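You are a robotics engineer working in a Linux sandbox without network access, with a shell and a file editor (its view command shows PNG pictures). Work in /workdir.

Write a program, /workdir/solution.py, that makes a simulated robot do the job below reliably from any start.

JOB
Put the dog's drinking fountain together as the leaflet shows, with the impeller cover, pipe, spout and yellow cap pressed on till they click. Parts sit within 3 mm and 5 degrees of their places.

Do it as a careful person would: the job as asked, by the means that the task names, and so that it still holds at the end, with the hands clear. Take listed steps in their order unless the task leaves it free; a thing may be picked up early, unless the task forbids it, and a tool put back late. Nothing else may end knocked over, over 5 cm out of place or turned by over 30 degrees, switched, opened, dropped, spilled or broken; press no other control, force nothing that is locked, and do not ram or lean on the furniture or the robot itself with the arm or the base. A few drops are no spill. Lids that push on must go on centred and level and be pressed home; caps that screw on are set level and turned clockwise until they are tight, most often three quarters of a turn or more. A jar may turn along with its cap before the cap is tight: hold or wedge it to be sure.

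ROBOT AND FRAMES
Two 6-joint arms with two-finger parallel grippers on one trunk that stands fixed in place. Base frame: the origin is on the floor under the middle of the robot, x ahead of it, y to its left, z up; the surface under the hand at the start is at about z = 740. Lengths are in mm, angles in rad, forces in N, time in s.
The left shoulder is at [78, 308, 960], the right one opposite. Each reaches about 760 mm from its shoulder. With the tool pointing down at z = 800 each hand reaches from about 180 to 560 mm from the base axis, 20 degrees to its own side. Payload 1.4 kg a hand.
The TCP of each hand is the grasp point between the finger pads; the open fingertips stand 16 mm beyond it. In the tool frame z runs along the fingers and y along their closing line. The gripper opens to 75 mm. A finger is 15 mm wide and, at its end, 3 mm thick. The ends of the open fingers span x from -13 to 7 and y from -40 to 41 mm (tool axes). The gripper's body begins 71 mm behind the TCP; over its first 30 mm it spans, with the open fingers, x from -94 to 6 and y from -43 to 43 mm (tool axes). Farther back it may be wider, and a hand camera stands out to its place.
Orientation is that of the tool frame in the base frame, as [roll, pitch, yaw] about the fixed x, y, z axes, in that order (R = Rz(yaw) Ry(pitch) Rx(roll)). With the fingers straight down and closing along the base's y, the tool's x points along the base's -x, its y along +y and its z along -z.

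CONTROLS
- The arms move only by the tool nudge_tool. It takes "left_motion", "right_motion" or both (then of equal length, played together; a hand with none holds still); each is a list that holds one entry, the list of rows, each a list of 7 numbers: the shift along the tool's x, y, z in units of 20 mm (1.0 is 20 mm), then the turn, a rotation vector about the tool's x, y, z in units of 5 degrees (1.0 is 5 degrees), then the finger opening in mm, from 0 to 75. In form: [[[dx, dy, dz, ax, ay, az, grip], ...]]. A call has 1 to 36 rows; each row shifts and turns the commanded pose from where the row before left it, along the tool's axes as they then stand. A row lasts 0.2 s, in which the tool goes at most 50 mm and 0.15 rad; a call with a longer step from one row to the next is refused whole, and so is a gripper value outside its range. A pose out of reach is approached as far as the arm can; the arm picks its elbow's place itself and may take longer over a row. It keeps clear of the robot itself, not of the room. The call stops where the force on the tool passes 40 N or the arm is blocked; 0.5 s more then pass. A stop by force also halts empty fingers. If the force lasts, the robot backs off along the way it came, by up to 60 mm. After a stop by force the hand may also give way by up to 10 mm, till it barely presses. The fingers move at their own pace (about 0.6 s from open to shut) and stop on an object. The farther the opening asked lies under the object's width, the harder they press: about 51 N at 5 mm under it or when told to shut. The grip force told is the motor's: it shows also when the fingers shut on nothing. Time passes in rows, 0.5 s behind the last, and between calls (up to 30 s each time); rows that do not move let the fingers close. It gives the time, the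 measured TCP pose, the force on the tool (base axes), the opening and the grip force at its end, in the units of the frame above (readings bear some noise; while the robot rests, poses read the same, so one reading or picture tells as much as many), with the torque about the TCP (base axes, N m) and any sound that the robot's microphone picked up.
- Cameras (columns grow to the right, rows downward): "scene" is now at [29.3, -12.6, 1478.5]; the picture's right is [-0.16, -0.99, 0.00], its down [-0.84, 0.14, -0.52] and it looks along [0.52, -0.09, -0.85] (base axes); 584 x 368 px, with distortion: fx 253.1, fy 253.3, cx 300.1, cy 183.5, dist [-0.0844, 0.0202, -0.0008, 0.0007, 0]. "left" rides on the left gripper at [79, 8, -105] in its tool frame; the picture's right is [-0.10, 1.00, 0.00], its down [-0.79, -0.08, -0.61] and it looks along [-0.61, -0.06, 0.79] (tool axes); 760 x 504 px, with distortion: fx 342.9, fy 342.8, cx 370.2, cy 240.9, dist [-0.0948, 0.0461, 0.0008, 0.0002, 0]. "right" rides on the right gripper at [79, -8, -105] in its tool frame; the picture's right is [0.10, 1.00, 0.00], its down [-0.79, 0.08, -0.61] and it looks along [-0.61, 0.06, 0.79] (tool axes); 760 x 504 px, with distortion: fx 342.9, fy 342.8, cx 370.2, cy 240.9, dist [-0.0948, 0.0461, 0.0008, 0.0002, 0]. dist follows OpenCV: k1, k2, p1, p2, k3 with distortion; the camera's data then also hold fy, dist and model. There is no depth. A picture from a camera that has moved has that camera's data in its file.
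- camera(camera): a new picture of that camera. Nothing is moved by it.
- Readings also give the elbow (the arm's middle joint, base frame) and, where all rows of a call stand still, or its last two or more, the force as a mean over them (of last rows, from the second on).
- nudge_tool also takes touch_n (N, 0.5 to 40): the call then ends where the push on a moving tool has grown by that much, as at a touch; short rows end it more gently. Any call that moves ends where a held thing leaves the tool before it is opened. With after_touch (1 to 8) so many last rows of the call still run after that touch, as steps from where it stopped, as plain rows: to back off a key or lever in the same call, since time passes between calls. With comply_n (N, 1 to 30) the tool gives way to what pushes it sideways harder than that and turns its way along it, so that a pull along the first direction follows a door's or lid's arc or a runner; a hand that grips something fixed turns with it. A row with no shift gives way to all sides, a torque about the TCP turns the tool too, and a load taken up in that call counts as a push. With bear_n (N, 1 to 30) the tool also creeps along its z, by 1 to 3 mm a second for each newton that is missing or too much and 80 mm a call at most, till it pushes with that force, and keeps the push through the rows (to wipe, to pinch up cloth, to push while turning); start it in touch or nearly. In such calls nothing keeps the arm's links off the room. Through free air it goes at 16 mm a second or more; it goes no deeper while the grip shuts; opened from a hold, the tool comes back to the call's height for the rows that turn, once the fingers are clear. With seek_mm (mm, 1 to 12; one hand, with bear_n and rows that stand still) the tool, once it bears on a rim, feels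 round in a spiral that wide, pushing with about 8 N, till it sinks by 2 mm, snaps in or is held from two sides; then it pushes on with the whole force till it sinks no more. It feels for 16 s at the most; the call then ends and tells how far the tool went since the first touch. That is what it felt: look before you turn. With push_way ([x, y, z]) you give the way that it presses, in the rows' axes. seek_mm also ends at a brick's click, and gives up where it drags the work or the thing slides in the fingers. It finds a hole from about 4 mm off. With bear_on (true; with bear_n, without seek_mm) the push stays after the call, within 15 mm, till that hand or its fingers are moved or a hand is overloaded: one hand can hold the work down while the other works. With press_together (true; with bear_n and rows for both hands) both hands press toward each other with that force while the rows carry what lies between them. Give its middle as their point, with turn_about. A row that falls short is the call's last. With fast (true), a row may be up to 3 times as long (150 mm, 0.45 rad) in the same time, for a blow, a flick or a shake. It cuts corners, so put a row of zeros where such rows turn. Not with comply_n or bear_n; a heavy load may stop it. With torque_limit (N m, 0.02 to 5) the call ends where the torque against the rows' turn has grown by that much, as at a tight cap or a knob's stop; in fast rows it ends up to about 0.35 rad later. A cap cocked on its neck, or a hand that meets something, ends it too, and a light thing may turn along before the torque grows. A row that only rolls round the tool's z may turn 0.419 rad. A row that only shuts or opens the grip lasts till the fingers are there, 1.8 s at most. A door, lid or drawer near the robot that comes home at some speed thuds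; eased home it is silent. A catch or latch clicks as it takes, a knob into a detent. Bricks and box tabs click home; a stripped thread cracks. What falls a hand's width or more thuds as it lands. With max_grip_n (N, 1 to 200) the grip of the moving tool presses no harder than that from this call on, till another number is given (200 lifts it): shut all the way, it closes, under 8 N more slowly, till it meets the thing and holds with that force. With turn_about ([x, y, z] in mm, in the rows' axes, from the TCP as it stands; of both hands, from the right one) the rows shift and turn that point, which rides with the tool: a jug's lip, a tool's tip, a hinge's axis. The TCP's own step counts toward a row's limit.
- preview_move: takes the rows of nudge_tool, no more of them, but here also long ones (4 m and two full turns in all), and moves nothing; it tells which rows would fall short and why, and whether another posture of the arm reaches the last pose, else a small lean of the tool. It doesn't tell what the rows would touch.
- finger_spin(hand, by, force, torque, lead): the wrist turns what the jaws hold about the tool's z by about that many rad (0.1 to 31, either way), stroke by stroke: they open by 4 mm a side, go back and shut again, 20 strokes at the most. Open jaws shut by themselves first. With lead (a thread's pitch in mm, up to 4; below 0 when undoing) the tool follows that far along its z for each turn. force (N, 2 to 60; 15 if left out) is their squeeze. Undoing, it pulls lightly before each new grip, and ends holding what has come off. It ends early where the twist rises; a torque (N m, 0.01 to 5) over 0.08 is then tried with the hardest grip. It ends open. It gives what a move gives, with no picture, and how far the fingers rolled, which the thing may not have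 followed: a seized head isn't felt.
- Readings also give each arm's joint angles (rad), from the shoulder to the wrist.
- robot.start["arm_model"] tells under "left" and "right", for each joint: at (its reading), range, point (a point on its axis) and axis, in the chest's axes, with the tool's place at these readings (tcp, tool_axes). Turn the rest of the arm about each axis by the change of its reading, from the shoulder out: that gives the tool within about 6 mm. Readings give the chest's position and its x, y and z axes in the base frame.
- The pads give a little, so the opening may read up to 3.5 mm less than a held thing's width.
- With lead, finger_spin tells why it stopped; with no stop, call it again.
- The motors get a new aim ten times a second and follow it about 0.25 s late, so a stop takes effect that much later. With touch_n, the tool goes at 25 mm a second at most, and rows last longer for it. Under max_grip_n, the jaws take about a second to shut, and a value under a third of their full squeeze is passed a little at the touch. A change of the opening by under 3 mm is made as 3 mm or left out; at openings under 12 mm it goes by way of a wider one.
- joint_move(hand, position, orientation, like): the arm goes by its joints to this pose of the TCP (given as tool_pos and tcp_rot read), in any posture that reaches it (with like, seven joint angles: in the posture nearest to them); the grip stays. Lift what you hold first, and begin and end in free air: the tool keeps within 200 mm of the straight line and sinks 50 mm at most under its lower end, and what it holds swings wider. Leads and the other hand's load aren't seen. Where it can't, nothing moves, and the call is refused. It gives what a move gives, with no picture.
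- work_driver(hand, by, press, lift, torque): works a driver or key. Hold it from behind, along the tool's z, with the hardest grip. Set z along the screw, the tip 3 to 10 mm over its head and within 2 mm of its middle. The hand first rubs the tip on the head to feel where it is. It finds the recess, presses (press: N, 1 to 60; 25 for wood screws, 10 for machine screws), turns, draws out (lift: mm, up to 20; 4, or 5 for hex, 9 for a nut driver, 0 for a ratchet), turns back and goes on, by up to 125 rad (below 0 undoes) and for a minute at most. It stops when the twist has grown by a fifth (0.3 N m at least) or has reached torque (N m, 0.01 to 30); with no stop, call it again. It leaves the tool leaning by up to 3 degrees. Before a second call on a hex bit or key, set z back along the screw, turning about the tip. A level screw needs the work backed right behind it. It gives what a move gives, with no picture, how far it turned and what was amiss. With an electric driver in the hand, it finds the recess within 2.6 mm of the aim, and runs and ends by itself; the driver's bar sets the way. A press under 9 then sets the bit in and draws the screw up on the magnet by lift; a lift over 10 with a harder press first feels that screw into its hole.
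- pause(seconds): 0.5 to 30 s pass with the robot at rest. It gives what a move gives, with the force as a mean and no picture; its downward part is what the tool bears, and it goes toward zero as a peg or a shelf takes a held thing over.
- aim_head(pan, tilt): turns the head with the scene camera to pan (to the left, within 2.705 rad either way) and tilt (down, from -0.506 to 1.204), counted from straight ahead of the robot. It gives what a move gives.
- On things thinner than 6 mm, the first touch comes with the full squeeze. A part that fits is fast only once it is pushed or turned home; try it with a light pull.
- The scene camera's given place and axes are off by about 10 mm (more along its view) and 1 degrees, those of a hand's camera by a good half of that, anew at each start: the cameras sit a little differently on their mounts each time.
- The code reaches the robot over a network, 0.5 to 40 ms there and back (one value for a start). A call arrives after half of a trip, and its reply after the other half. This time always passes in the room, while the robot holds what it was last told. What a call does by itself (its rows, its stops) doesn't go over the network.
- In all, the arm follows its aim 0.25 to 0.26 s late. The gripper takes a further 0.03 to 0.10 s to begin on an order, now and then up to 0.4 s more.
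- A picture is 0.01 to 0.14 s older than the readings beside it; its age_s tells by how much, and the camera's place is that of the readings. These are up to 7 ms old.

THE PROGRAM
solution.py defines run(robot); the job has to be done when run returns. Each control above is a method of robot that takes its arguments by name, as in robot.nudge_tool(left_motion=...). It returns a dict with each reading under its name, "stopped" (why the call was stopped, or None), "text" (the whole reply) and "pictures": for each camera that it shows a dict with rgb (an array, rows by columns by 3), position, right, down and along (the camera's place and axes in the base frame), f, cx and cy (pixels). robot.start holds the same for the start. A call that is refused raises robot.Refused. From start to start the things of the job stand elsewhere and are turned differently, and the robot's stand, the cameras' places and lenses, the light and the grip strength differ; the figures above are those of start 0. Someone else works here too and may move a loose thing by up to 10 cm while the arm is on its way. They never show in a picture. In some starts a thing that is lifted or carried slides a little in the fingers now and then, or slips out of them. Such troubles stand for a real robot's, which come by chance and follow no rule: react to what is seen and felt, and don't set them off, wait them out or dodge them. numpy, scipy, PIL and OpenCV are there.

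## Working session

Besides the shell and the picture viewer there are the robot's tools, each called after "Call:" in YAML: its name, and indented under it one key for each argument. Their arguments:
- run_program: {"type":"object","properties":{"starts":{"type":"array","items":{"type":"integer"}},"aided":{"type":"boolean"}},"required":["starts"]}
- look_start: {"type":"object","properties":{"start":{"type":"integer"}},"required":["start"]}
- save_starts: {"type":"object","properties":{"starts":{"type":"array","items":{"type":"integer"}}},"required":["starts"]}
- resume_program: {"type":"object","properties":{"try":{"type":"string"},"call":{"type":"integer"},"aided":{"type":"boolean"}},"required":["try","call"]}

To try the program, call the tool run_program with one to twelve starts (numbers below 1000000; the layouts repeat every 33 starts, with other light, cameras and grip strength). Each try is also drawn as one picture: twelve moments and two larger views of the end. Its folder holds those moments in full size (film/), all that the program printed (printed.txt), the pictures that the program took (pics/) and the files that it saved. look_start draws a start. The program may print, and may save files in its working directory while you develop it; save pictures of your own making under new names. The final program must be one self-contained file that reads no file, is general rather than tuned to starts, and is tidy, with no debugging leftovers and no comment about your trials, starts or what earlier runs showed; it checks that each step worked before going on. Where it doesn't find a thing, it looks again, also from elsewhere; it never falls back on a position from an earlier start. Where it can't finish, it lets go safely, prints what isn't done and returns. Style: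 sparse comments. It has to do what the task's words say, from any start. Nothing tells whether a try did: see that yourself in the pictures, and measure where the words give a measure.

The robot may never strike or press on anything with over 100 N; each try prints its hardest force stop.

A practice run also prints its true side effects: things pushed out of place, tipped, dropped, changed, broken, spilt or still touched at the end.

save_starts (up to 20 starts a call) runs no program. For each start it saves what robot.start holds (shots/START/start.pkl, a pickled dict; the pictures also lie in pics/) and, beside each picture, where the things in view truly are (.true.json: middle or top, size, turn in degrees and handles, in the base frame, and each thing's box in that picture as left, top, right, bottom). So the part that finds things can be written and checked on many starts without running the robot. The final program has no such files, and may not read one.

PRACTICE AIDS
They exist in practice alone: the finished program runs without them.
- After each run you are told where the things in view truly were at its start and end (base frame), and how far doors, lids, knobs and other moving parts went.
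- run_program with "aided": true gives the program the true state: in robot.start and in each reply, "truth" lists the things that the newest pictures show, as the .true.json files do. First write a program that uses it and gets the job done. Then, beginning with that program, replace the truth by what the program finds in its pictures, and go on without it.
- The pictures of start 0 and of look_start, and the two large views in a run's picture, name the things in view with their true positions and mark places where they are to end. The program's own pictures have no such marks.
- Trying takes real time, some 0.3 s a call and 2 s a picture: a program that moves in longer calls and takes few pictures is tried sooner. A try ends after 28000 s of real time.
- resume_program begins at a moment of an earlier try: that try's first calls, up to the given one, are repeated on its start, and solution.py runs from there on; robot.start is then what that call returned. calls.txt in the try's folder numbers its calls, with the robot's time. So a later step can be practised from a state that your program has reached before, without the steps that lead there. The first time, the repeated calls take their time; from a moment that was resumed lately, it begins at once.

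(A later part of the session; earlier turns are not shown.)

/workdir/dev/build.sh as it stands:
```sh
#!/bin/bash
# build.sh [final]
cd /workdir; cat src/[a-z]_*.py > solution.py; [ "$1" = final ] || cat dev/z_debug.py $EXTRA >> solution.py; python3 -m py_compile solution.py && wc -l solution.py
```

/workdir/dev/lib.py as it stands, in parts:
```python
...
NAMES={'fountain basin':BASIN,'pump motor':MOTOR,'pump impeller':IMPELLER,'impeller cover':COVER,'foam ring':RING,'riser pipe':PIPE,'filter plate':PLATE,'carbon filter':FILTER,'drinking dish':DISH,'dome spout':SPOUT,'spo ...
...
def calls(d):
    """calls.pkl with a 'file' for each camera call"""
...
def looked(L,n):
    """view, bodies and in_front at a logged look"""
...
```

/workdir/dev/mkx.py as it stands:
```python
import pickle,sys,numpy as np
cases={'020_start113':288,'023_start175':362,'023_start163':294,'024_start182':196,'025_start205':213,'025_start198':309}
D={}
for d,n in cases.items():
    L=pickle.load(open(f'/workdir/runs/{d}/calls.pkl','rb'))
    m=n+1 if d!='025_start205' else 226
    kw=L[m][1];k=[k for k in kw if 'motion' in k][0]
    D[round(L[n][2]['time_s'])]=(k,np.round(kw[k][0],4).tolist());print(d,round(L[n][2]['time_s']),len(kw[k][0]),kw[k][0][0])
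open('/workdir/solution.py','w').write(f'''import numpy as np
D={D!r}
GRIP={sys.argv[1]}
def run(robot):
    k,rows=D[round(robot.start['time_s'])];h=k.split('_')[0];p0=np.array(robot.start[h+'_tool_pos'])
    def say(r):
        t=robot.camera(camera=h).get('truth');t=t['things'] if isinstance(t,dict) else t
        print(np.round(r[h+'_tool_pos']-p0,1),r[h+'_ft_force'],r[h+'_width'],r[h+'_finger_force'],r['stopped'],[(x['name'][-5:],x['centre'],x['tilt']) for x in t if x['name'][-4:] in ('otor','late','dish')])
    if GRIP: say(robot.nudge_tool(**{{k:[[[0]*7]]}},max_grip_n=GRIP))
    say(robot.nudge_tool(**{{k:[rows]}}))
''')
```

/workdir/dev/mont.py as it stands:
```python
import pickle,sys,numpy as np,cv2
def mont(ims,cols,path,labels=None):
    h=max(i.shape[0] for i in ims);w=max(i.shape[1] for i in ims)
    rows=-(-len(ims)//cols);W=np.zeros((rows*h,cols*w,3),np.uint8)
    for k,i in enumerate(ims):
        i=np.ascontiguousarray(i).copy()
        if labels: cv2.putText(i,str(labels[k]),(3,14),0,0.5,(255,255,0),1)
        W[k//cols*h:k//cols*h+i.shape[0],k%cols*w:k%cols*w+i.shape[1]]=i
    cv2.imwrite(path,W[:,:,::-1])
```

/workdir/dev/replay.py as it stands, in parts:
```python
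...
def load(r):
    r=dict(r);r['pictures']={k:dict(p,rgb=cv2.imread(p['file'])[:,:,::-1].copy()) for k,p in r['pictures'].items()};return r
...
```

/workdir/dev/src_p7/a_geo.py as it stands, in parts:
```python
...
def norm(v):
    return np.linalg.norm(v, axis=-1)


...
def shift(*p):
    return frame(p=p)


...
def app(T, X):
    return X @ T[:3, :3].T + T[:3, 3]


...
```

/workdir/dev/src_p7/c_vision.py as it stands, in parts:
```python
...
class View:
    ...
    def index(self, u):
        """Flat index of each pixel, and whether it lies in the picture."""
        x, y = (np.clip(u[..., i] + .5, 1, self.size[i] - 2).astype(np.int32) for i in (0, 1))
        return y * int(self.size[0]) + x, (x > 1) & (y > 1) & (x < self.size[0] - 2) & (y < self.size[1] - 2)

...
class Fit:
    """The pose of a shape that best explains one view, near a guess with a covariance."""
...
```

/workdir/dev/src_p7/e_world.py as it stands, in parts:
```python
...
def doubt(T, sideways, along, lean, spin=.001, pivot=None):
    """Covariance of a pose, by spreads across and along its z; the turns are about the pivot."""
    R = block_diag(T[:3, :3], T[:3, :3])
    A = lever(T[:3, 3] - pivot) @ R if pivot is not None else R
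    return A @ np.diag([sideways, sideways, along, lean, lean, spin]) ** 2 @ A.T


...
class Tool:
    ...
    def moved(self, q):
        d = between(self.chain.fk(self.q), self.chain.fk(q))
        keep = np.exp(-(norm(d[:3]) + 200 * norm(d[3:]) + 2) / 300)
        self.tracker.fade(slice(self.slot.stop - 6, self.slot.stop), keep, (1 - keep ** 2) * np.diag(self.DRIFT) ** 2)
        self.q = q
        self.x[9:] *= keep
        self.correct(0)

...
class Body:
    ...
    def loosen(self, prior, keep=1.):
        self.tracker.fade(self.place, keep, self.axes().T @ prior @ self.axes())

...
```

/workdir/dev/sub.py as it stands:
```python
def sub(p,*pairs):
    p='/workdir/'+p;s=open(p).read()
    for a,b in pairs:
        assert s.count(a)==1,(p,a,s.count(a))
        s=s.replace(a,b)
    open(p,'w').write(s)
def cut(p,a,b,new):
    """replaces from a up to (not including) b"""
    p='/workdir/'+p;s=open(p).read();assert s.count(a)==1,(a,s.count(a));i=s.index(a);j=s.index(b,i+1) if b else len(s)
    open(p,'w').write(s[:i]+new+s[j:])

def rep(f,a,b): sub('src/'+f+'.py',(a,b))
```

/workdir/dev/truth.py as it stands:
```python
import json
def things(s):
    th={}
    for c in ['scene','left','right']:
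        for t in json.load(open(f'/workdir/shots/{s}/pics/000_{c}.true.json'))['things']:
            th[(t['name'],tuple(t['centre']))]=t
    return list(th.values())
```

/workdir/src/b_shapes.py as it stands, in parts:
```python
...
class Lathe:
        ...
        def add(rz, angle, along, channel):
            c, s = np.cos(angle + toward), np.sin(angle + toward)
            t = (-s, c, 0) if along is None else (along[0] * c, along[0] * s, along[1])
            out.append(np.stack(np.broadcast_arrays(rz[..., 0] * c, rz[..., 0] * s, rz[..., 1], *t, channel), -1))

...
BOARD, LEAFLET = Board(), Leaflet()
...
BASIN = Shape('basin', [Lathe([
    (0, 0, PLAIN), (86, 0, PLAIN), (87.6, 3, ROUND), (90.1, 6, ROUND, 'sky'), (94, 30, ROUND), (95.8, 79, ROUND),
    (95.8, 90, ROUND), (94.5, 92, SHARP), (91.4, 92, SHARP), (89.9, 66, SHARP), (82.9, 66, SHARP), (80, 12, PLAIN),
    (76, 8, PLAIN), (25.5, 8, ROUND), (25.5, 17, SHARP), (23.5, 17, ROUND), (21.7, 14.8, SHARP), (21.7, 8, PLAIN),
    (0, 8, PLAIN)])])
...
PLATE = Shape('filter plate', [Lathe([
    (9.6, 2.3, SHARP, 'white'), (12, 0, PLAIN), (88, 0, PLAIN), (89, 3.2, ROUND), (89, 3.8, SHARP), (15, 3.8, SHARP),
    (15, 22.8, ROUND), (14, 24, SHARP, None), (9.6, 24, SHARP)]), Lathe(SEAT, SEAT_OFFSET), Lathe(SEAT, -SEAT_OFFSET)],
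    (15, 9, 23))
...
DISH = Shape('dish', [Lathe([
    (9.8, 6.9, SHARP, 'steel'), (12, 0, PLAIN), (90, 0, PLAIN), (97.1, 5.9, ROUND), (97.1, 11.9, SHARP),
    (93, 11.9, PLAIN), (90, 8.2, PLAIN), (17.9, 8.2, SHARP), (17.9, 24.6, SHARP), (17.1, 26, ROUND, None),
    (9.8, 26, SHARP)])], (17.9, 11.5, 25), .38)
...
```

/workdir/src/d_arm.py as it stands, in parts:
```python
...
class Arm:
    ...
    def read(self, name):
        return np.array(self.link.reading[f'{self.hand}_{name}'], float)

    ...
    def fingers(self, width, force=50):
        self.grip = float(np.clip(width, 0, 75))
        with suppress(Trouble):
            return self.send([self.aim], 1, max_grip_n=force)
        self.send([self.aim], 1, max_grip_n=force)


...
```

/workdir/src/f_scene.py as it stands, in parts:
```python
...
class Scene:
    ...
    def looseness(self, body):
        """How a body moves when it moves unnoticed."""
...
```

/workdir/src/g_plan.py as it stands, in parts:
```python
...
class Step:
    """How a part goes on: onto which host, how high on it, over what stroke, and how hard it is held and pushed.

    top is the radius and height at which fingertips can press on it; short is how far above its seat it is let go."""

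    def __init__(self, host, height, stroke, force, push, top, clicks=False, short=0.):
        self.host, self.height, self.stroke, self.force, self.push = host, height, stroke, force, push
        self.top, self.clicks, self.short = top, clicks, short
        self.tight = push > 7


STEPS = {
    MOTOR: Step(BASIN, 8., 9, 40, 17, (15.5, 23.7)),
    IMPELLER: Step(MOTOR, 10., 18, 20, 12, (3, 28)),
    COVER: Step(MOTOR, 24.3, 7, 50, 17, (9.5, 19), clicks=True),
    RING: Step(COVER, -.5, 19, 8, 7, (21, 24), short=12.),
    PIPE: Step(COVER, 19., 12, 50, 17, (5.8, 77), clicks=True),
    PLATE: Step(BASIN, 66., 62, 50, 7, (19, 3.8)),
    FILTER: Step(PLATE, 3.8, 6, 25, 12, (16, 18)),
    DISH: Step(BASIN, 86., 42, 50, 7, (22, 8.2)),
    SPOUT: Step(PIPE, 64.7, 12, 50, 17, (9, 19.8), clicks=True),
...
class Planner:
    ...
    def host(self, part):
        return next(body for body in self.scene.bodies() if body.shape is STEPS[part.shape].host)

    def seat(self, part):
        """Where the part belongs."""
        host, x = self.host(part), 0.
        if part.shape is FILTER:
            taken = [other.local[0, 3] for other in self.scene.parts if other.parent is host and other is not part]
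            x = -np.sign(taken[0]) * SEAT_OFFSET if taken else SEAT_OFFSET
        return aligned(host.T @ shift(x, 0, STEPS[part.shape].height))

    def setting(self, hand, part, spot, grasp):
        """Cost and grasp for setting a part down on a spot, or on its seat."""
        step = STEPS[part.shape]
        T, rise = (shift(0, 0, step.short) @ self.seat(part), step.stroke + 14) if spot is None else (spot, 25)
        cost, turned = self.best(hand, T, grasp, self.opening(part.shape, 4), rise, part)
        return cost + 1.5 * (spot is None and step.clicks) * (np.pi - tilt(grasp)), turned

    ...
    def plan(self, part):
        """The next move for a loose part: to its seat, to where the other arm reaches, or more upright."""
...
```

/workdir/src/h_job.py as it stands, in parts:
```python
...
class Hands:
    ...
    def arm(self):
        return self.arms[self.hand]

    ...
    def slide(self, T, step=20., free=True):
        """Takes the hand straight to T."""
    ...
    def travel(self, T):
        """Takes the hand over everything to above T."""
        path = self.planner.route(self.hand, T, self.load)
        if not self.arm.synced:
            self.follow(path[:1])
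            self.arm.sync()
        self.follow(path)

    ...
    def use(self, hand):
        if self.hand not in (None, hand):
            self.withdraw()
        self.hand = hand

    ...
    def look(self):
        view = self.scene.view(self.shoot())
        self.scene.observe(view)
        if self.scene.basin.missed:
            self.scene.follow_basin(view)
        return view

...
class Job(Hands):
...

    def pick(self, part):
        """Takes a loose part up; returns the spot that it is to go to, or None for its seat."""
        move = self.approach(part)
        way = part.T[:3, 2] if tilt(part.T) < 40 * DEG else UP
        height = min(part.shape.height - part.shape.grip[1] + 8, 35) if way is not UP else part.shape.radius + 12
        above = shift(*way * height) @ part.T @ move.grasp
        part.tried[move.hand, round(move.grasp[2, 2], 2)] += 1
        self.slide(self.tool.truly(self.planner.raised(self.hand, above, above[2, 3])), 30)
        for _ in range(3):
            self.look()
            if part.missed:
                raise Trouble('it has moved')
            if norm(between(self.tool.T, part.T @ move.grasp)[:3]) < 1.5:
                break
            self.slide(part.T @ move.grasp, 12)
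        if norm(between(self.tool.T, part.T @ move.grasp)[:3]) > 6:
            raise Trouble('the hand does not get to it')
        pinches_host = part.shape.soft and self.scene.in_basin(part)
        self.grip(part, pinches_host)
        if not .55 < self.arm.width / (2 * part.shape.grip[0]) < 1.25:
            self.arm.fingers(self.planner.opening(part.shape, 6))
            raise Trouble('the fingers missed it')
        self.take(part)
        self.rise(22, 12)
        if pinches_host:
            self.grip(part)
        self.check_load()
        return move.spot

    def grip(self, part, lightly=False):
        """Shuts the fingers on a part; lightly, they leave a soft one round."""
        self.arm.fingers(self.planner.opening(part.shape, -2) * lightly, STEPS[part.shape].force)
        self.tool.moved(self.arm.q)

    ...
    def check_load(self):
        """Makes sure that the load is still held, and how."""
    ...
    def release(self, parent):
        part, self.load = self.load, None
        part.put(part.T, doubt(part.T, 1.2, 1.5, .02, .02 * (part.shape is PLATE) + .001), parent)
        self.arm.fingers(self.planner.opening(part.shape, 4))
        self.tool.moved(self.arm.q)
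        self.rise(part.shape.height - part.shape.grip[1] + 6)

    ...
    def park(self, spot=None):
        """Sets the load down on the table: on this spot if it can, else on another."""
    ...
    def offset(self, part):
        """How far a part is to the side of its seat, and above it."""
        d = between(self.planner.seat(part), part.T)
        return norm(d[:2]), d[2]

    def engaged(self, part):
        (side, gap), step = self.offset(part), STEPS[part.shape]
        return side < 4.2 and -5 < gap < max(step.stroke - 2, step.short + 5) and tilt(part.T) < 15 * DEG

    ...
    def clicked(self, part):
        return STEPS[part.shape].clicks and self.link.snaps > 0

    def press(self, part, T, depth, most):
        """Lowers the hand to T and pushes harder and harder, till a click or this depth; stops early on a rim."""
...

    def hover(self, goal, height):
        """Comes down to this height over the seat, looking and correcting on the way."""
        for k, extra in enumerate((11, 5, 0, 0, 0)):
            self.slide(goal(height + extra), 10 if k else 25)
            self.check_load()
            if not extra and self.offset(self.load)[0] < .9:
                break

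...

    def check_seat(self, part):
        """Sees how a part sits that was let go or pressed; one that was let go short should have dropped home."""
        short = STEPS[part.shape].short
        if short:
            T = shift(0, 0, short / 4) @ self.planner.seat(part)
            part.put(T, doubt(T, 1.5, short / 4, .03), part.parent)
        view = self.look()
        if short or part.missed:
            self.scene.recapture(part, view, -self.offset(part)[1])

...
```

```bash
cd /workdir; sed -i "s/L\[n\]\[2\]\['time_s'\]/L[n-1][2]['time_s']/g" dev/mkx.py; python3 dev/mkx.py 3 && cat solution.py | cut -c1-200
```

```text
020_start113 282 9 [0.19990346301326553, 0.023297099281113277, 0.2134129205355862, -0.009470945319399954, 0.008761077959896184, -0.009177278371767982, 0.0]
023_start175 341 11 [0.058977043877723644, -0.005778067688299871, 0.14213884572308189, 0.009469598167777033, -0.0659293515501258, 0.010048079674060718, 0.0]
023_start163 318 8 [0.05572820550748929, 0.004291503319123535, 0.2454853306437826, 0.01076614543030636, 0.03580173034988745, -0.0030577140292495516, 0.0]
024_start182 223 9 [0.06901189168487462, -0.009222807793551623, 0.2693691800945544, 6.091375254282201e-06, 0.0028535436826818846, 0.009758482381608893, 0.0]
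025_start205 234 10 [0.1110831316804024, -0.03370130700738514, 0.21807030337135985, 0.010231524685269361, 0.006620607618741482, 0.008619071888931507, 0.0]
025_start198 314 6 [0.07596475468831158, 0.0016611900734005759, 0.22820227884286623, 0.0038447241175480506, -0.016057950969108385, 0.002641470777419436, 0.0]
import numpy as np
D={282: ('left_motion', [[0.1999, 0.0233, 0.2134, -0.0095, 0.0088, -0.0092, 0.0], [0.2028, 0.0235, 0.2101, -0.0095, 0.0088, -0.0092, 0.0], [0.2057, 0.0237, 0.2067, -0.0095, 0.0087, -0.0092, 0.0], [0.1
GRIP=3
def run(robot):
    k,rows=D[round(robot.start['time_s'])];h=k.split('_')[0];p0=np.array(robot.start[h+'_tool_pos'])
    def say(r):
        t=robot.camera(camera=h).get('truth');t=t['things'] if isinstance(t,dict) else t
        print(np.round(r[h+'_tool_pos']-p0,1),r[h+'_ft_force'],r[h+'_width'],r[h+'_finger_force'],r['stopped'],[(x['name'][-5:],x['centre'],x['tilt']) for x in t if x['name'][-4:] in ('otor','late','d
    if GRIP: say(robot.nudge_tool(**{k:[[[0]*7]]},max_grip_n=GRIP))
    say(robot.nudge_tool(**{k:[rows]}))
```

Call:
resume_program:
  try: "020_start113"
  call: 287
  aided: true

```text
start 113: the program ran to its end; ended at 286 s after 4 calls; force stops 0; side effects: fountain tray is still touched; picture: runs/027_start113/film.png
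truly, at the start (base frame, mm): fountain basin middle [556.0, -75.0, 786.0], turned -91.0 degrees; pump motor middle [350.0, 127.0, 760.0], turned -116.0 degrees; pump impeller middle [447.0, 74.0, 763.0], turned 89.0 degrees; foam ring middle [362.0, -345.0, 761.0], turned 22.0 degrees; filter plate middle [550.0, 340.0, 761.0], turned 35.0 degrees; carbon filter middle [550.0, 171.0, 758.0], turned 109.0 degrees; carbon filter middle [355.0, 226.0, 756.0], turned 49.0 degrees; drinking dish middle [533.0, -462.0, 762.0], turned -142.0 degrees; impeller cover middle [520.0, 98.0, 764.0], turned -90.0 degrees; riser pipe middle [585.0, 97.0, 788.0], turned -90.0 degrees; dome spout middle [515.0, -233.0, 761.0], turned 112.0 degrees; spout cap middle [410.0, -313.0, 757.0], turned 6.0 degrees; drying board middle [486.0, 208.0, 744.0], turned -90.0 degrees; drying board middle [501.0, -390.0, 744.0], turned -70.0 degrees
truly, at the end (base frame, mm): fountain basin middle [556.0, -75.0, 786.0], turned -91.0 degrees; pump motor middle [556.0, -76.0, 762.0], turned 168.0 degrees; foam ring middle [556.0, -76.0, 784.0], turned 36.0 degrees; filter plate middle [558.0, -77.0, 841.0], turned -10.0 degrees; carbon filter middle [355.0, 226.0, 756.0], turned 49.0 degrees; drinking dish middle [533.0, -462.0, 762.0], turned -142.0 degrees; riser pipe middle [557.0, -76.0, 830.0], turned -127.0 degrees; dome spout middle [515.0, -233.0, 761.0], turned 112.0 degrees; spout cap middle [410.0, -313.0, 757.0], turned 6.0 degrees; leaflet middle [803.0, -76.0, 873.0], turned -95.0 degrees; drying board middle [486.0, 208.0, 744.0], turned -90.0 degrees; drying board middle [501.0, -390.0, 744.0], turned -70.0 degrees
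[-0.4 -0.9 -0.9] [-0.7, 0.8, -0.1] 29.9 6.7 None [('motor', [555.0, -75.0, 762.0], 0), ('plate', [555.0, -76.0, 866.0], 0), (' dish', [533.0, -462.0, 762.0], 0)]
[  2.9  -2.4 -29.6] [-1.9, 1.7, 4.3] 30.1 5.1 None [('motor', [556.0, -76.0, 762.0], 1), ('plate', [558.0, -77.0, 841.0], 2), (' dish', [533.0, -462.0, 762.0], 0)]
```

Call:
resume_program:
  try: "023_start163"
  call: 293
  aided: true

```text
start 163: the program ran to its end; ended at 321 s after 4 calls; force stops 0; side effects: fountain dish is still touched; picture: runs/028_start163/film.png
truly, at the start (base frame, mm): fountain basin middle [468.0, -38.0, 786.0], turned 92.0 degrees; pump motor middle [465.0, 202.0, 763.0], turned -169.0 degrees; pump impeller middle [418.0, 186.0, 763.0], turned -78.0 degrees; foam ring middle [421.0, -221.0, 761.0], turned -175.0 degrees; filter plate middle [487.0, 354.0, 761.0], turned -163.0 degrees; carbon filter middle [330.0, 323.0, 758.0], turned 30.0 degrees; carbon filter middle [339.0, 225.0, 758.0], turned -96.0 degrees; drinking dish middle [491.0, -443.0, 760.0], turned 73.0 degrees; impeller cover middle [505.0, 130.0, 760.0], turned -172.0 degrees; riser pipe middle [555.0, 174.0, 788.0], turned -84.0 degrees; dome spout middle [301.0, -214.0, 761.0], turned -177.0 degrees; spout cap middle [332.0, -306.0, 757.0], turned 163.0 degrees; drying board middle [444.0, 273.0, 744.0], turned -84.0 degrees; drying board middle [434.0, -329.0, 744.0], turned -90.0 degrees
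truly, at the end (base frame, mm): fountain basin middle [464.0, -41.0, 786.0], turned 92.0 degrees; pump motor middle [465.0, -41.0, 762.0], turned 161.0 degrees; pump impeller middle [465.0, -41.0, 773.0], turned -111.0 degrees; foam ring middle [464.0, -40.0, 784.0], turned -159.0 degrees; filter plate middle [465.0, -41.0, 818.0], turned 154.0 degrees; carbon filter middle [419.0, -18.0, 819.0], turned -16.0 degrees; carbon filter middle [511.0, -65.0, 819.0], turned -104.0 degrees; drinking dish middle [467.0, -40.0, 870.0], turned 130.0 degrees; impeller cover middle [465.0, -41.0, 788.0], turned -106.0 degrees; riser pipe middle [466.0, -41.0, 830.0], turned -121.0 degrees; dome spout middle [301.0, -214.0, 761.0], turned -177.0 degrees; spout cap middle [332.0, -306.0, 757.0], turned 163.0 degrees; leaflet middle [716.0, 6.0, 873.0], turned -96.0 degrees; drying board middle [434.0, -329.0, 744.0], turned -90.0 degrees; drying board middle [444.0, 273.0, 744.0], turned -84.0 degrees
[-0.2  0.   0. ] [0.6, 1.6, -0.4] 35.7 6.3 None [('motor', [464.0, -41.0, 762.0], 0), ('plate', [464.0, -41.0, 818.0], 0), (' dish', [465.0, -40.0, 870.0], 0)]
[ 2.9  1.8 -5.7] [-0.8, 1.0, 10.3] 35.7 6.2 None [('motor', [465.0, -41.0, 762.0], 1), ('plate', [465.0, -41.0, 818.0], 0), (' dish', [467.0, -40.0, 870.0], 3)]
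```

Call:
resume_program:
  try: "023_start175"
  call: 361
  aided: true

```text
start 175: the program ran to its end; ended at 345 s after 4 calls; force stops 0; side effects: fountain tray is still touched; picture: runs/029_start175/film.png
truly, at the start (base frame, mm): fountain basin middle [498.0, -131.0, 786.0], turned -102.0 degrees; pump motor middle [346.0, 52.0, 763.0], turned 130.0 degrees; pump impeller middle [411.0, 61.0, 763.0], turned -86.0 degrees; foam ring middle [360.0, -357.0, 760.0], turned 105.0 degrees; filter plate middle [525.0, 221.0, 761.0], turned -86.0 degrees; carbon filter middle [366.0, 267.0, 758.0], turned -172.0 degrees; carbon filter middle [379.0, 168.0, 758.0], turned 170.0 degrees; drinking dish middle [454.0, -561.0, 762.0], turned 160.0 degrees; impeller cover middle [471.0, 65.0, 764.0], turned -86.0 degrees; riser pipe middle [536.0, 69.0, 788.0], turned -86.0 degrees; dome spout middle [444.0, -380.0, 763.0], turned -97.0 degrees; spout cap middle [507.0, -383.0, 757.0], turned -169.0 degrees; drying board middle [429.0, 173.0, 744.0], turned -86.0 degrees; drying board middle [480.0, -477.0, 744.0], turned -87.0 degrees; leaflet middle [738.0, -147.0, 873.0], turned -91.0 degrees
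truly, at the end (base frame, mm): fountain basin middle [498.0, -131.0, 786.0], turned -102.0 degrees; foam ring middle [501.0, -135.0, 785.0], turned 131.0 degrees; filter plate middle [503.0, -139.0, 843.0], turned -106.0 degrees; carbon filter middle [379.0, 168.0, 758.0], turned 170.0 degrees; drinking dish middle [454.0, -561.0, 762.0], turned 160.0 degrees; riser pipe middle [503.0, -138.0, 831.0], turned -122.0 degrees; dome spout middle [444.0, -380.0, 763.0], turned -97.0 degrees; spout cap middle [507.0, -383.0, 757.0], turned -169.0 degrees; leaflet middle [738.0, -147.0, 873.0], turned -91.0 degrees; drying board middle [429.0, 173.0, 744.0], turned -86.0 degrees; drying board middle [480.0, -477.0, 744.0], turned -87.0 degrees
[ 0.6 -0.8 -2.5] [0.5, 0.3, 0.6] 29.9 5.5 None [('motor', [499.0, -132.0, 762.0], 1), ('plate', [500.0, -135.0, 874.0], 2), (' dish', [454.0, -561.0, 762.0], 0)]
[  5.1  -4.  -36.8] [-0.4, 0.3, 4.8] 29.6 5.2 None [('motor', [499.0, -133.0, 763.0], 5), ('plate', [503.0, -139.0, 843.0], 1), (' dish', [454.0, -561.0, 762.0], 0)]
```

```bash
cd /workdir; sed -n 60,80p dev/lib.py | cut -c1-250; sed -n 60,181p src/c_vision.py
```

```text
    for name,T,size,how,missed in st['bodies']:
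        b=B0(SH[name],T);b.how=how;b.missed=missed;b.size=size;b.A=shift(*size*(app(T,b.shape.middle)-v.T[:3,3]))@T;bs.append(b)
    back=inv(st['tool'])
    def front(X):
        X=app(back,X);return (X[:,0]>7)|(abs(X[:,1])<st['width']/2-1.5)
    return v,bs,front
def refit(v,bs,front,b,sd=1):
    return Fit(v,b.shape,b.A,doubt(b.T,sd,sd,.015),[o for o in bs if o is not b and o.shape is not BOARD],front if b.how=='held' else None)
def scene_at(L,n):
    """a Scene rebuilt from a logged look: scene, view, and truth by body"""
    v,bs,front=looked(L,n);st=L[n][2]['_state'];sc=Scene.__new__(Scene);sc.tracker=Tracker();h=v.hand=st['hand'];v.width=st['width']
    ch=Chain(L[0][2],h);t=Tool(sc.tracker,ch,ch.ik(st['tool'])[0]);sc.tracker.P*=1e-4;sc.tools={h:t};c=Body(sc.tracker);c.put(v.T,np.eye(6)*1e-8,t);sc.cameras={h:c}
    sc.boards=[];sc.parts=[];sc.leaflet=None;sc.white={h:st['white']};th=L[n][2].get('truth') or [];th=th.get('things',[]) if isinstance(th,dict) else th;tr={}
    for b in bs:
        B=Body(sc.tracker,b.shape);B.put(b.T,doubt(b.T,.7,.7,.01),t if b.how=='held' else sc.basin if b.how=='seated' else None);B.size=b.size;B.missed=b.missed;B.how=b.how
        if b.shape is BASIN:sc.basin=B
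        else:(sc.boards if b.shape is BOARD else sc.parts).append(B)
        c=[x for x in th if NAMES.get(x['name']) is b.shape]
        if c:tr[B]=min(c,key=lambda x:norm(B.centre-x['centre']))
    return sc,v,tr
                hull = cv2.convexHull(np.rint(self.project(X)).astype(np.int32))
                cv2.fillConvexPoly(self.open, hull, 0)
                cv2.polylines(self.open, [hull], True, 0, 2 * margin)

    def index(self, u):
        """Flat index of each pixel, and whether it lies in the picture."""
        x, y = (np.clip(u[..., i] + .5, 1, self.size[i] - 2).astype(np.int32) for i in (0, 1))
        return y * int(self.size[0]) + x, (x > 1) & (y > 1) & (x < self.size[0] - 2) & (y < self.size[1] - 2)

    def shows(self, X):
        i, inside = self.index(self.project(X))
        return inside & (self.open.ravel()[i] > 0)

    def faces(self, centre, reach):
        """Whether some of this ball may lie in the picture."""
        Y = app(inv(self.T), centre)
        return Y[2] > 0 and (abs(Y[:2]) < .6 * self.size / self.focal * Y[2] + 1.4 * reach).all()

    def peaks(self, u, n, reach):
        """Offsets along the normals n at which edges cross them, and how clear each is (0 to 1)."""
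        offsets = np.arange(-reach - 1, reach + 1.1, .5)
        line = u[:, None] + offsets[:, None] * n[:, None]
        left, middle, right = (cv2.remap(self.image, (line + a * n[:, None, ::-1] * [1, -1]).astype(np.float32), None,
                                         cv2.INTER_CUBIC, borderMode=cv2.BORDER_REPLICATE) for a in (-1.2, 0, 1.2))
        profile = (left + middle + right) / 3
        g = norm(profile[:, 2:] - profile[:, :-2])
        before, g, after = g[:, :-2], g[:, 1:-1], g[:, 2:]
        where = offsets[2:-2] + .25 * np.clip((before - after) / np.minimum(before - 2 * g + after, -1e-6), -1, 1)
        clear = g * g / (g * g + self.faint ** 2 + 2 * norm(left - right)[:, 2:-2] ** 2 / 2.4 ** 2)
        return where, clear * ((g > before) & (g >= after)) * (.4 + .6 * g / (g.max(1, keepdims=True) + 1e-6))


class Outline:
    """What a view would show of a shape in a pose: edge points with their normals, and coloured points."""

    def __init__(self, view, shape, T, others=(), in_front=None, pixels=4.):
        self.view, self.T = view, T
        eye = view.T[:3, 3]
        self.range = norm(app(T, shape.middle) - eye)
        F = shape.features(app(inv(T), eye), pixels * self.range / view.focal[0])
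        X = app(T, F[:, :3])
        seen = view.shows(X)
        if in_front:
            seen |= in_front(X) & view.index(view.project(X))[1]
        for other in others:
            back = inv(other.T)
            ray, to = unit(X - eye), app(other.T, other.shape.middle) - eye
            near = seen & (norm(np.cross(ray, to)) < other.shape.reach)
            if near.any():
                seen[near] = ~other.shape.hides(app(back, eye), app(back, X[near]), 1.5)
        self.edge = F[seen, 6] < 0
        self.count, self.total = self.edge.sum(), (F[:, 6] < 0).sum()
        self.share = self.count / max(self.total, 1)
        self.X = X[seen]
        self.u = view.project(self.X)
        self.slope = np.stack([view.project(self.X + .01 * e) - self.u for e in np.eye(3)], -1) / .01
        self.normal = unit(np.einsum('nij,nj->ni', self.slope, F[seen, 3:6] @ T[:3, :3].T))[:, ::-1] * [1, -1]
        way = np.rint(np.arctan2(self.normal[:, 1], self.normal[:, 0]) * WAYS / np.pi) % WAYS
        self.channel = np.where(self.edge, way, F[seen, 6]).astype(np.int32)
        self.motion = np.concatenate([self.slope, np.cross((self.X - T[:3, 3])[:, None], self.slope)], 2)
        self.weight = np.where(self.edge, 1 / max(self.count, 1), 1 / max(len(self.X) - self.count, 1))

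    def match(self, u, keep=slice(None), masked=True):
        """How well the picture bears out the edges and the colours at these pixels (each 0 to 1)."""
        i, ok = self.view.index(u)
        if masked:
            ok &= self.view.open.ravel()[i] > 0
        value = self.view.maps.ravel()[i + self.channel[keep] * self.view.open.size] * ok
        edge = self.edge[keep]
        return [value[..., k].sum(-1) / (255. * max(k.sum(), 1)) for k in (edge, ~edge)]

    def explore(self, prior, masked):
        """The small motion within the prior that matches best, by annealed sampling."""
        rng = np.random.default_rng(0)
        keep = rng.permutation(len(self.X))[:160]
        motion = self.motion[keep].reshape(-1, 6)
        spread, stiff = motion.T @ motion / len(motion), np.linalg.inv(prior)
        wide = np.sqrt(np.trace(spread @ prior))
        best, scatter = np.zeros((1, 6)), 1.7 * prior
        for n, pixels in ((int(np.clip(40 * wide ** 2, 300, 6000)), 2.), (900, 1.), (600, .5), (300, .5)):
            x = np.repeat(best, n // len(best), 0)
            x = np.vstack([best, x + rng.standard_normal(x.shape) @ np.linalg.cholesky(scatter).T])
            edges, colours = self.match(self.u[keep] + (x @ motion.T).reshape(len(x), -1, 2), keep, masked)
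            score = edges + .4 * colours - .004 * ((x @ stiff) * x).sum(1)
            best = x[np.argsort(-score)[:n // 100 + 5]]
            scatter = np.linalg.inv(2 * stiff + spread / pixels ** 2)
        return best[0]


class Fit:
    """The pose of a shape that best explains one view, near a guess with a covariance."""

    def __init__(self, view, shape, guess, prior, others=(), in_front=None, by_colour=.6):
        self.T, self.score, self.support, self.surprise = guess, 0., 0., 0.
        stiff = np.linalg.inv(prior)
        for blur in (None, 1.5, .8):
            line = Outline(view, shape, self.T, others, in_front)
            self.count, self.total, self.share = line.count, line.total, line.share
            if line.count < 10:
                return
            if blur is None:
                self.T = nudged(guess, line.explore(prior, in_front is None))
                continue
            n = line.normal[line.edge]
            where, clear = view.peaks(line.u[line.edge], n, 4)
            slope = np.einsum('ni,nij->nj', n, line.motion[line.edge])
            x, gone = np.zeros(6), between(guess, self.T)
            for sigma in np.linspace(blur, .6 * blur + .2, 4):
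                weight = clear * np.exp(-.5 * ((where - (slope @ x)[:, None]) / sigma) ** 2)
                total = weight.sum(1)
                trust = total / (total + .2) * 4 / (1 + line.count / 50)
                self.information = slope.T @ (slope * trust[:, None])
                pull = slope.T @ (trust * (weight * where).sum(1) / (total + 1e-9))
                x = np.linalg.solve(self.information + stiff, pull - stiff @ gone)
            self.T = nudged(self.T, x)
        self.moved = between(guess, self.T)
        self.surprise = self.moved @ stiff @ self.moved
        self.support = weight.max(1).mean()
        self.colour = line.match(line.u, masked=False)[1] if line.count < len(line.X) else .7
        self.score = self.support * (1 - by_colour + by_colour * self.colour)
        self.range, self.ray = line.range, unit(app(self.T, shape.middle) - view.T[:3, 3])
        self.pull = stiff @ self.moved
```

```bash
cd /workdir; cat > dev/t63.py <<'E'
from lib import *
import re
R={PLATE:[],DISH:[]}
for d in sorted(sum((glob.glob(f'/workdir/runs/{p}*') for p in sys.argv[1:]),[])):
    L=calls(d);done=set()
    for n,(name,kw,r) in enumerate(L):
        st=r.get('_state')
        if not st:continue
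        B={}
        for b in st['bodies']:B.setdefault(b[0],b)
        for sh in (PLATE,DISH):
            b=B.get(sh.name)
            if not b or b[3]!='held':continue
            T0=B['basin'][1];off=b[1][:3,3]-T0[:3,3]-[0,0,STEPS[sh].height]
            if norm(off[:2])>6 or off[2]>STEPS[sh].stroke+6 or off[2]<STEPS[sh].stroke or (sh,) in done:continue
            done.add((sh,))
            v,bs,front=looked(L,n);bb=[x for x in bs if x.shape is BASIN][0]
            f=Fit(v,BASIN,bb.A,doubt(bb.T,1.5,.3,.002),[o for o in bs if o is not bb and o.shape is not BOARD])
            th=r['truth'];th=th['things'] if isinstance(th,dict) else th
            tp=[t for t in th if NAMES.get(t['name']) is sh];tb=[t for t in th if NAMES.get(t['name']) is BASIN]
            if not tp or not tb:continue
            rel=(np.array(tp[0]['centre'])-tb[0]['centre']-app(b[1],sh.middle)+app(T0,BASIN.middle))[:2]
            mv=f.moved[:2] if f.score else np.zeros(2)
            R[sh].append([f.count,f.share,f.score,*rel,*(rel+mv)])
for sh,r in R.items():
    r=np.array(r);print(sh.name,len(r),'count pct',np.percentile(r[:,0],[10,25,50,75,90]),'share',np.percentile(r[:,1],[10,50,90]))
    for lo,hi in ((10,20),(20,40),(40,80),(80,999)):
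        m=(r[:,0]>=lo)&(r[:,0]<hi)
        if m.any():print(lo,hi,m.sum(),'score',r[m,2].mean().round(2),'before',np.sqrt((r[m,3:5]**2).mean(0)),'after',np.sqrt((r[m,5:7]**2).mean(0)))
E
OMP_NUM_THREADS=1 python3 dev/t63.py 020 021 023 024 025
```

```text
filter plate 56 count pct [ 3.    8.75 25.5  47.5  64.  ] share [0.   0.04 0.09]
10 20 7 score 0.49 before [0.68 0.84] after [0.6 0.5]
20 40 14 score 0.53 before [1.07 1.48] after [0.79 1.3 ]
40 80 16 score 0.52 before [1.09 0.83] after [0.7  0.57]
80 999 4 score 0.55 before [0.5  0.87] after [0.71 0.58]
dish 55 count pct [0.  0.  0.  0.  1.8] share [0. 0. 0.]
10 20 1 score 0.82 before [0.18 0.12] after [0.03 0.44]
40 80 1 score 0.73 before [1.76 0.62] after [1.76 0.89]
```

```bash
cd /workdir; cp -r src dev/src_p9; cat > dev/p10.py <<'E'
from sub import *
rep('g_plan','''    top is the radius and height at which fingertips can press on it; short is how far above its seat it is let go."""

    def __init__(self, host, height, stroke, force, push, top, clicks=False, short=0.):
        self.host, self.height, self.stroke, self.force, self.push = host, height, stroke, force, push
        self.top, self.clicks, self.short = top, clicks, short
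''','''    top is the radius and height at which fingertips can press on it; short is how far above its seat it is let go;
    a part that threads slides down the pipe."""

    def __init__(self, host, height, stroke, force, push, top, clicks=False, short=0., threads=False):
        self.host, self.height, self.stroke, self.force, self.push = host, height, stroke, force, push
        self.top, self.clicks, self.short, self.threads = top, clicks, short, threads
''')
rep('g_plan','50, 7, (19, 3.8)),','50, 7, (19, 3.8), threads=True),')
rep('g_plan','50, 7, (22, 8.2)),','50, 7, (22, 8.2), threads=True),')
rep('h_job','''    def pick(self, part):
        """Takes a loose part up; returns the spot that it is to go to, or None for its seat."""
''','''    def preview(self, part):
        """Looks at a part's seat from where the hand will be when the part hides it."""
        move = self.planner.plan(part)
        grasp = self.planner.setting(move.hand, part, None, move.grasp)[1] if move.hand and move.spot is None else None
        if grasp is not None:
            self.use(move.hand)
            above = shift(0, 0, STEPS[part.shape].stroke + 10) @ self.planner.seat(part) @ grasp
            self.travel(above)
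            self.look()
            self.slide(above, 25)
            self.scene.basin.loosen(.2 * self.scene.looseness(self.scene.basin))
            self.look()

    def pick(self, part):
        """Takes a loose part up; returns the spot that it is to go to, or None for its seat."""
        if STEPS[part.shape].threads:
            self.preview(part)
''')
s=open('/workdir/src/h_job.py').read()
a=s.index('    def hover(self');b=s.index('    def check_seat(')
s=s[:a]+'''    def hover(self, goal, height, extras):
        """Comes to this height over the seat by way of some higher ones, looking and correcting."""
        for k, extra in enumerate((*extras, 0, 0, 0)):
            self.slide(goal(height + extra), 10 if k else 25)
            self.check_load()
            if not extra and self.offset(self.load)[0] < .9:
                break

    def thread(self, part, goal):
        """Lowers a part down the pipe in stages, till it is home or binds; tells if it is on the pipe."""
        top, holdups = STEPS[part.shape].stroke - 4, 0
        while holdups < 2 and self.offset(part)[1] > 4:
            gap = self.offset(part)[1]
            if top - 14 < gap < top:
                self.arm.fingers(0, 5)  # lightly held, it can swing in line with the pipe
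            self.press(part, goal(max(gap - 14, 0)), -5, STEPS[part.shape].push)
            part.loosen(.2 * self.scene.looseness(part))
            self.check_load()
            if self.offset(part)[1] > gap - 5:
                holdups += 1
                self.slide(goal(self.offset(part)[1]), 6, False)
        return self.offset(part)[1] < top

    def push_on(self, part, goal):
        """Presses a part into or onto its seat; tells if it is on."""
        step = STEPS[part.shape]
        if part.shape.soft:
            self.grip(part, lightly=True)
        self.press(part, goal(step.short), 2.5 if step.tight else -3.5, step.push)
        if step.short:
            return True
        part.loosen(.2 * self.scene.looseness(part))
        self.check_load()
        return self.engaged(part) or self.clicked(part)

    def install(self):
        """Brings the load onto its seat and lets go of it there."""
        part, step = self.load, STEPS[self.load.shape]
        goal = self.goal(None)
        if not goal:
            return self.park()
        self.travel(goal(step.stroke + 14))
        self.check_load()
        for attempt in range(6):
            goal = self.goal(None)
            if not goal or part.missed:
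                break
            # Drawn far back up, a part that has caught on the pipe would lift the pump out of its seat.
            self.hover(goal, step.stroke + 3, () if attempt and step.threads else (11, 5))
            if self.thread(part, goal) if step.threads else self.push_on(part, goal):
                self.release(self.planner.host(part))
                return self.check_seat(part)
        self.park()

'''+s[b:]
open('/workdir/src/h_job.py','w').write(s)
E
cd dev; python3 p10.py; cd ..; awk 'length>120' src/*.py; bash dev/build.sh; sed -n 1,30p dev/mock.py | cut -c1-160
```

```text
2039 solution.py
# crude offline smoke test: perfect arms, survey pictures replayed from a run
import sys;sys.path.insert(0,'/workdir/dev')
import lib,pickle,numpy as np
from lib import *
ns={};exec(compile(open('/workdir/solution.py').read(),'solution.py','exec'),ns)
L=pickle.load(open('/workdir/runs/010_start33/log.pkl','rb'))
os.environ['DEVLOG']='/workdir/out/mock.txt'
class R:
    class Refused(Exception):pass
    logname='/workdir/out/mock.txt'
    def __init__(s):s.start=L['start'];s.r={k:v for k,v in s.start.items() if k!='pictures'};s.k=0
    def nudge_tool(s,**kw):
        for h in HANDS:
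            if h+'_motion' in kw:
                T=tool(s.r,h)
                for row in kw[h+'_motion'][0]:
                    assert norm(np.array(row[:3]))*20<=50 and norm(np.array(row[3:6]))*5*DEG<=.15
                    T=T@frame(rod(np.array(row[3:6])*5*DEG),np.array(row[:3])*20)
                s.r=dict(s.r);s.r[h+'_tool_pos']=T[:3,3];s.r[h+'_tcp_rot']=Rotation.from_matrix(T[:3,:3]).as_euler('xyz');s.r[h+'_width']=row[6]
                if s.k<8:s.r.update(L['log'][s.k]['r'])
        s.r['stopped']=None;s.r['text']='';return s.r
    def joint_move(s,**kw):
        s.r=dict(s.r,stopped=None);return s.r
    def pause(s,**kw):
        return s.r
    def camera(s,camera):
        s.k+=1;return {'pictures':{camera:L['log'][min(s.k-1,7)]['pic']}}
ns['run'](R());print(open('/workdir/out/mock.txt').read())
```

```bash
cd /workdir; sed -i 's/if top - 14 < gap < top:/if gap < top:/' src/h_job.py; bash dev/build.sh; python3 -m pyflakes solution.py 2>&1 | head
```

```text
2039 solution.py
python3.13: No module named pyflakes
```

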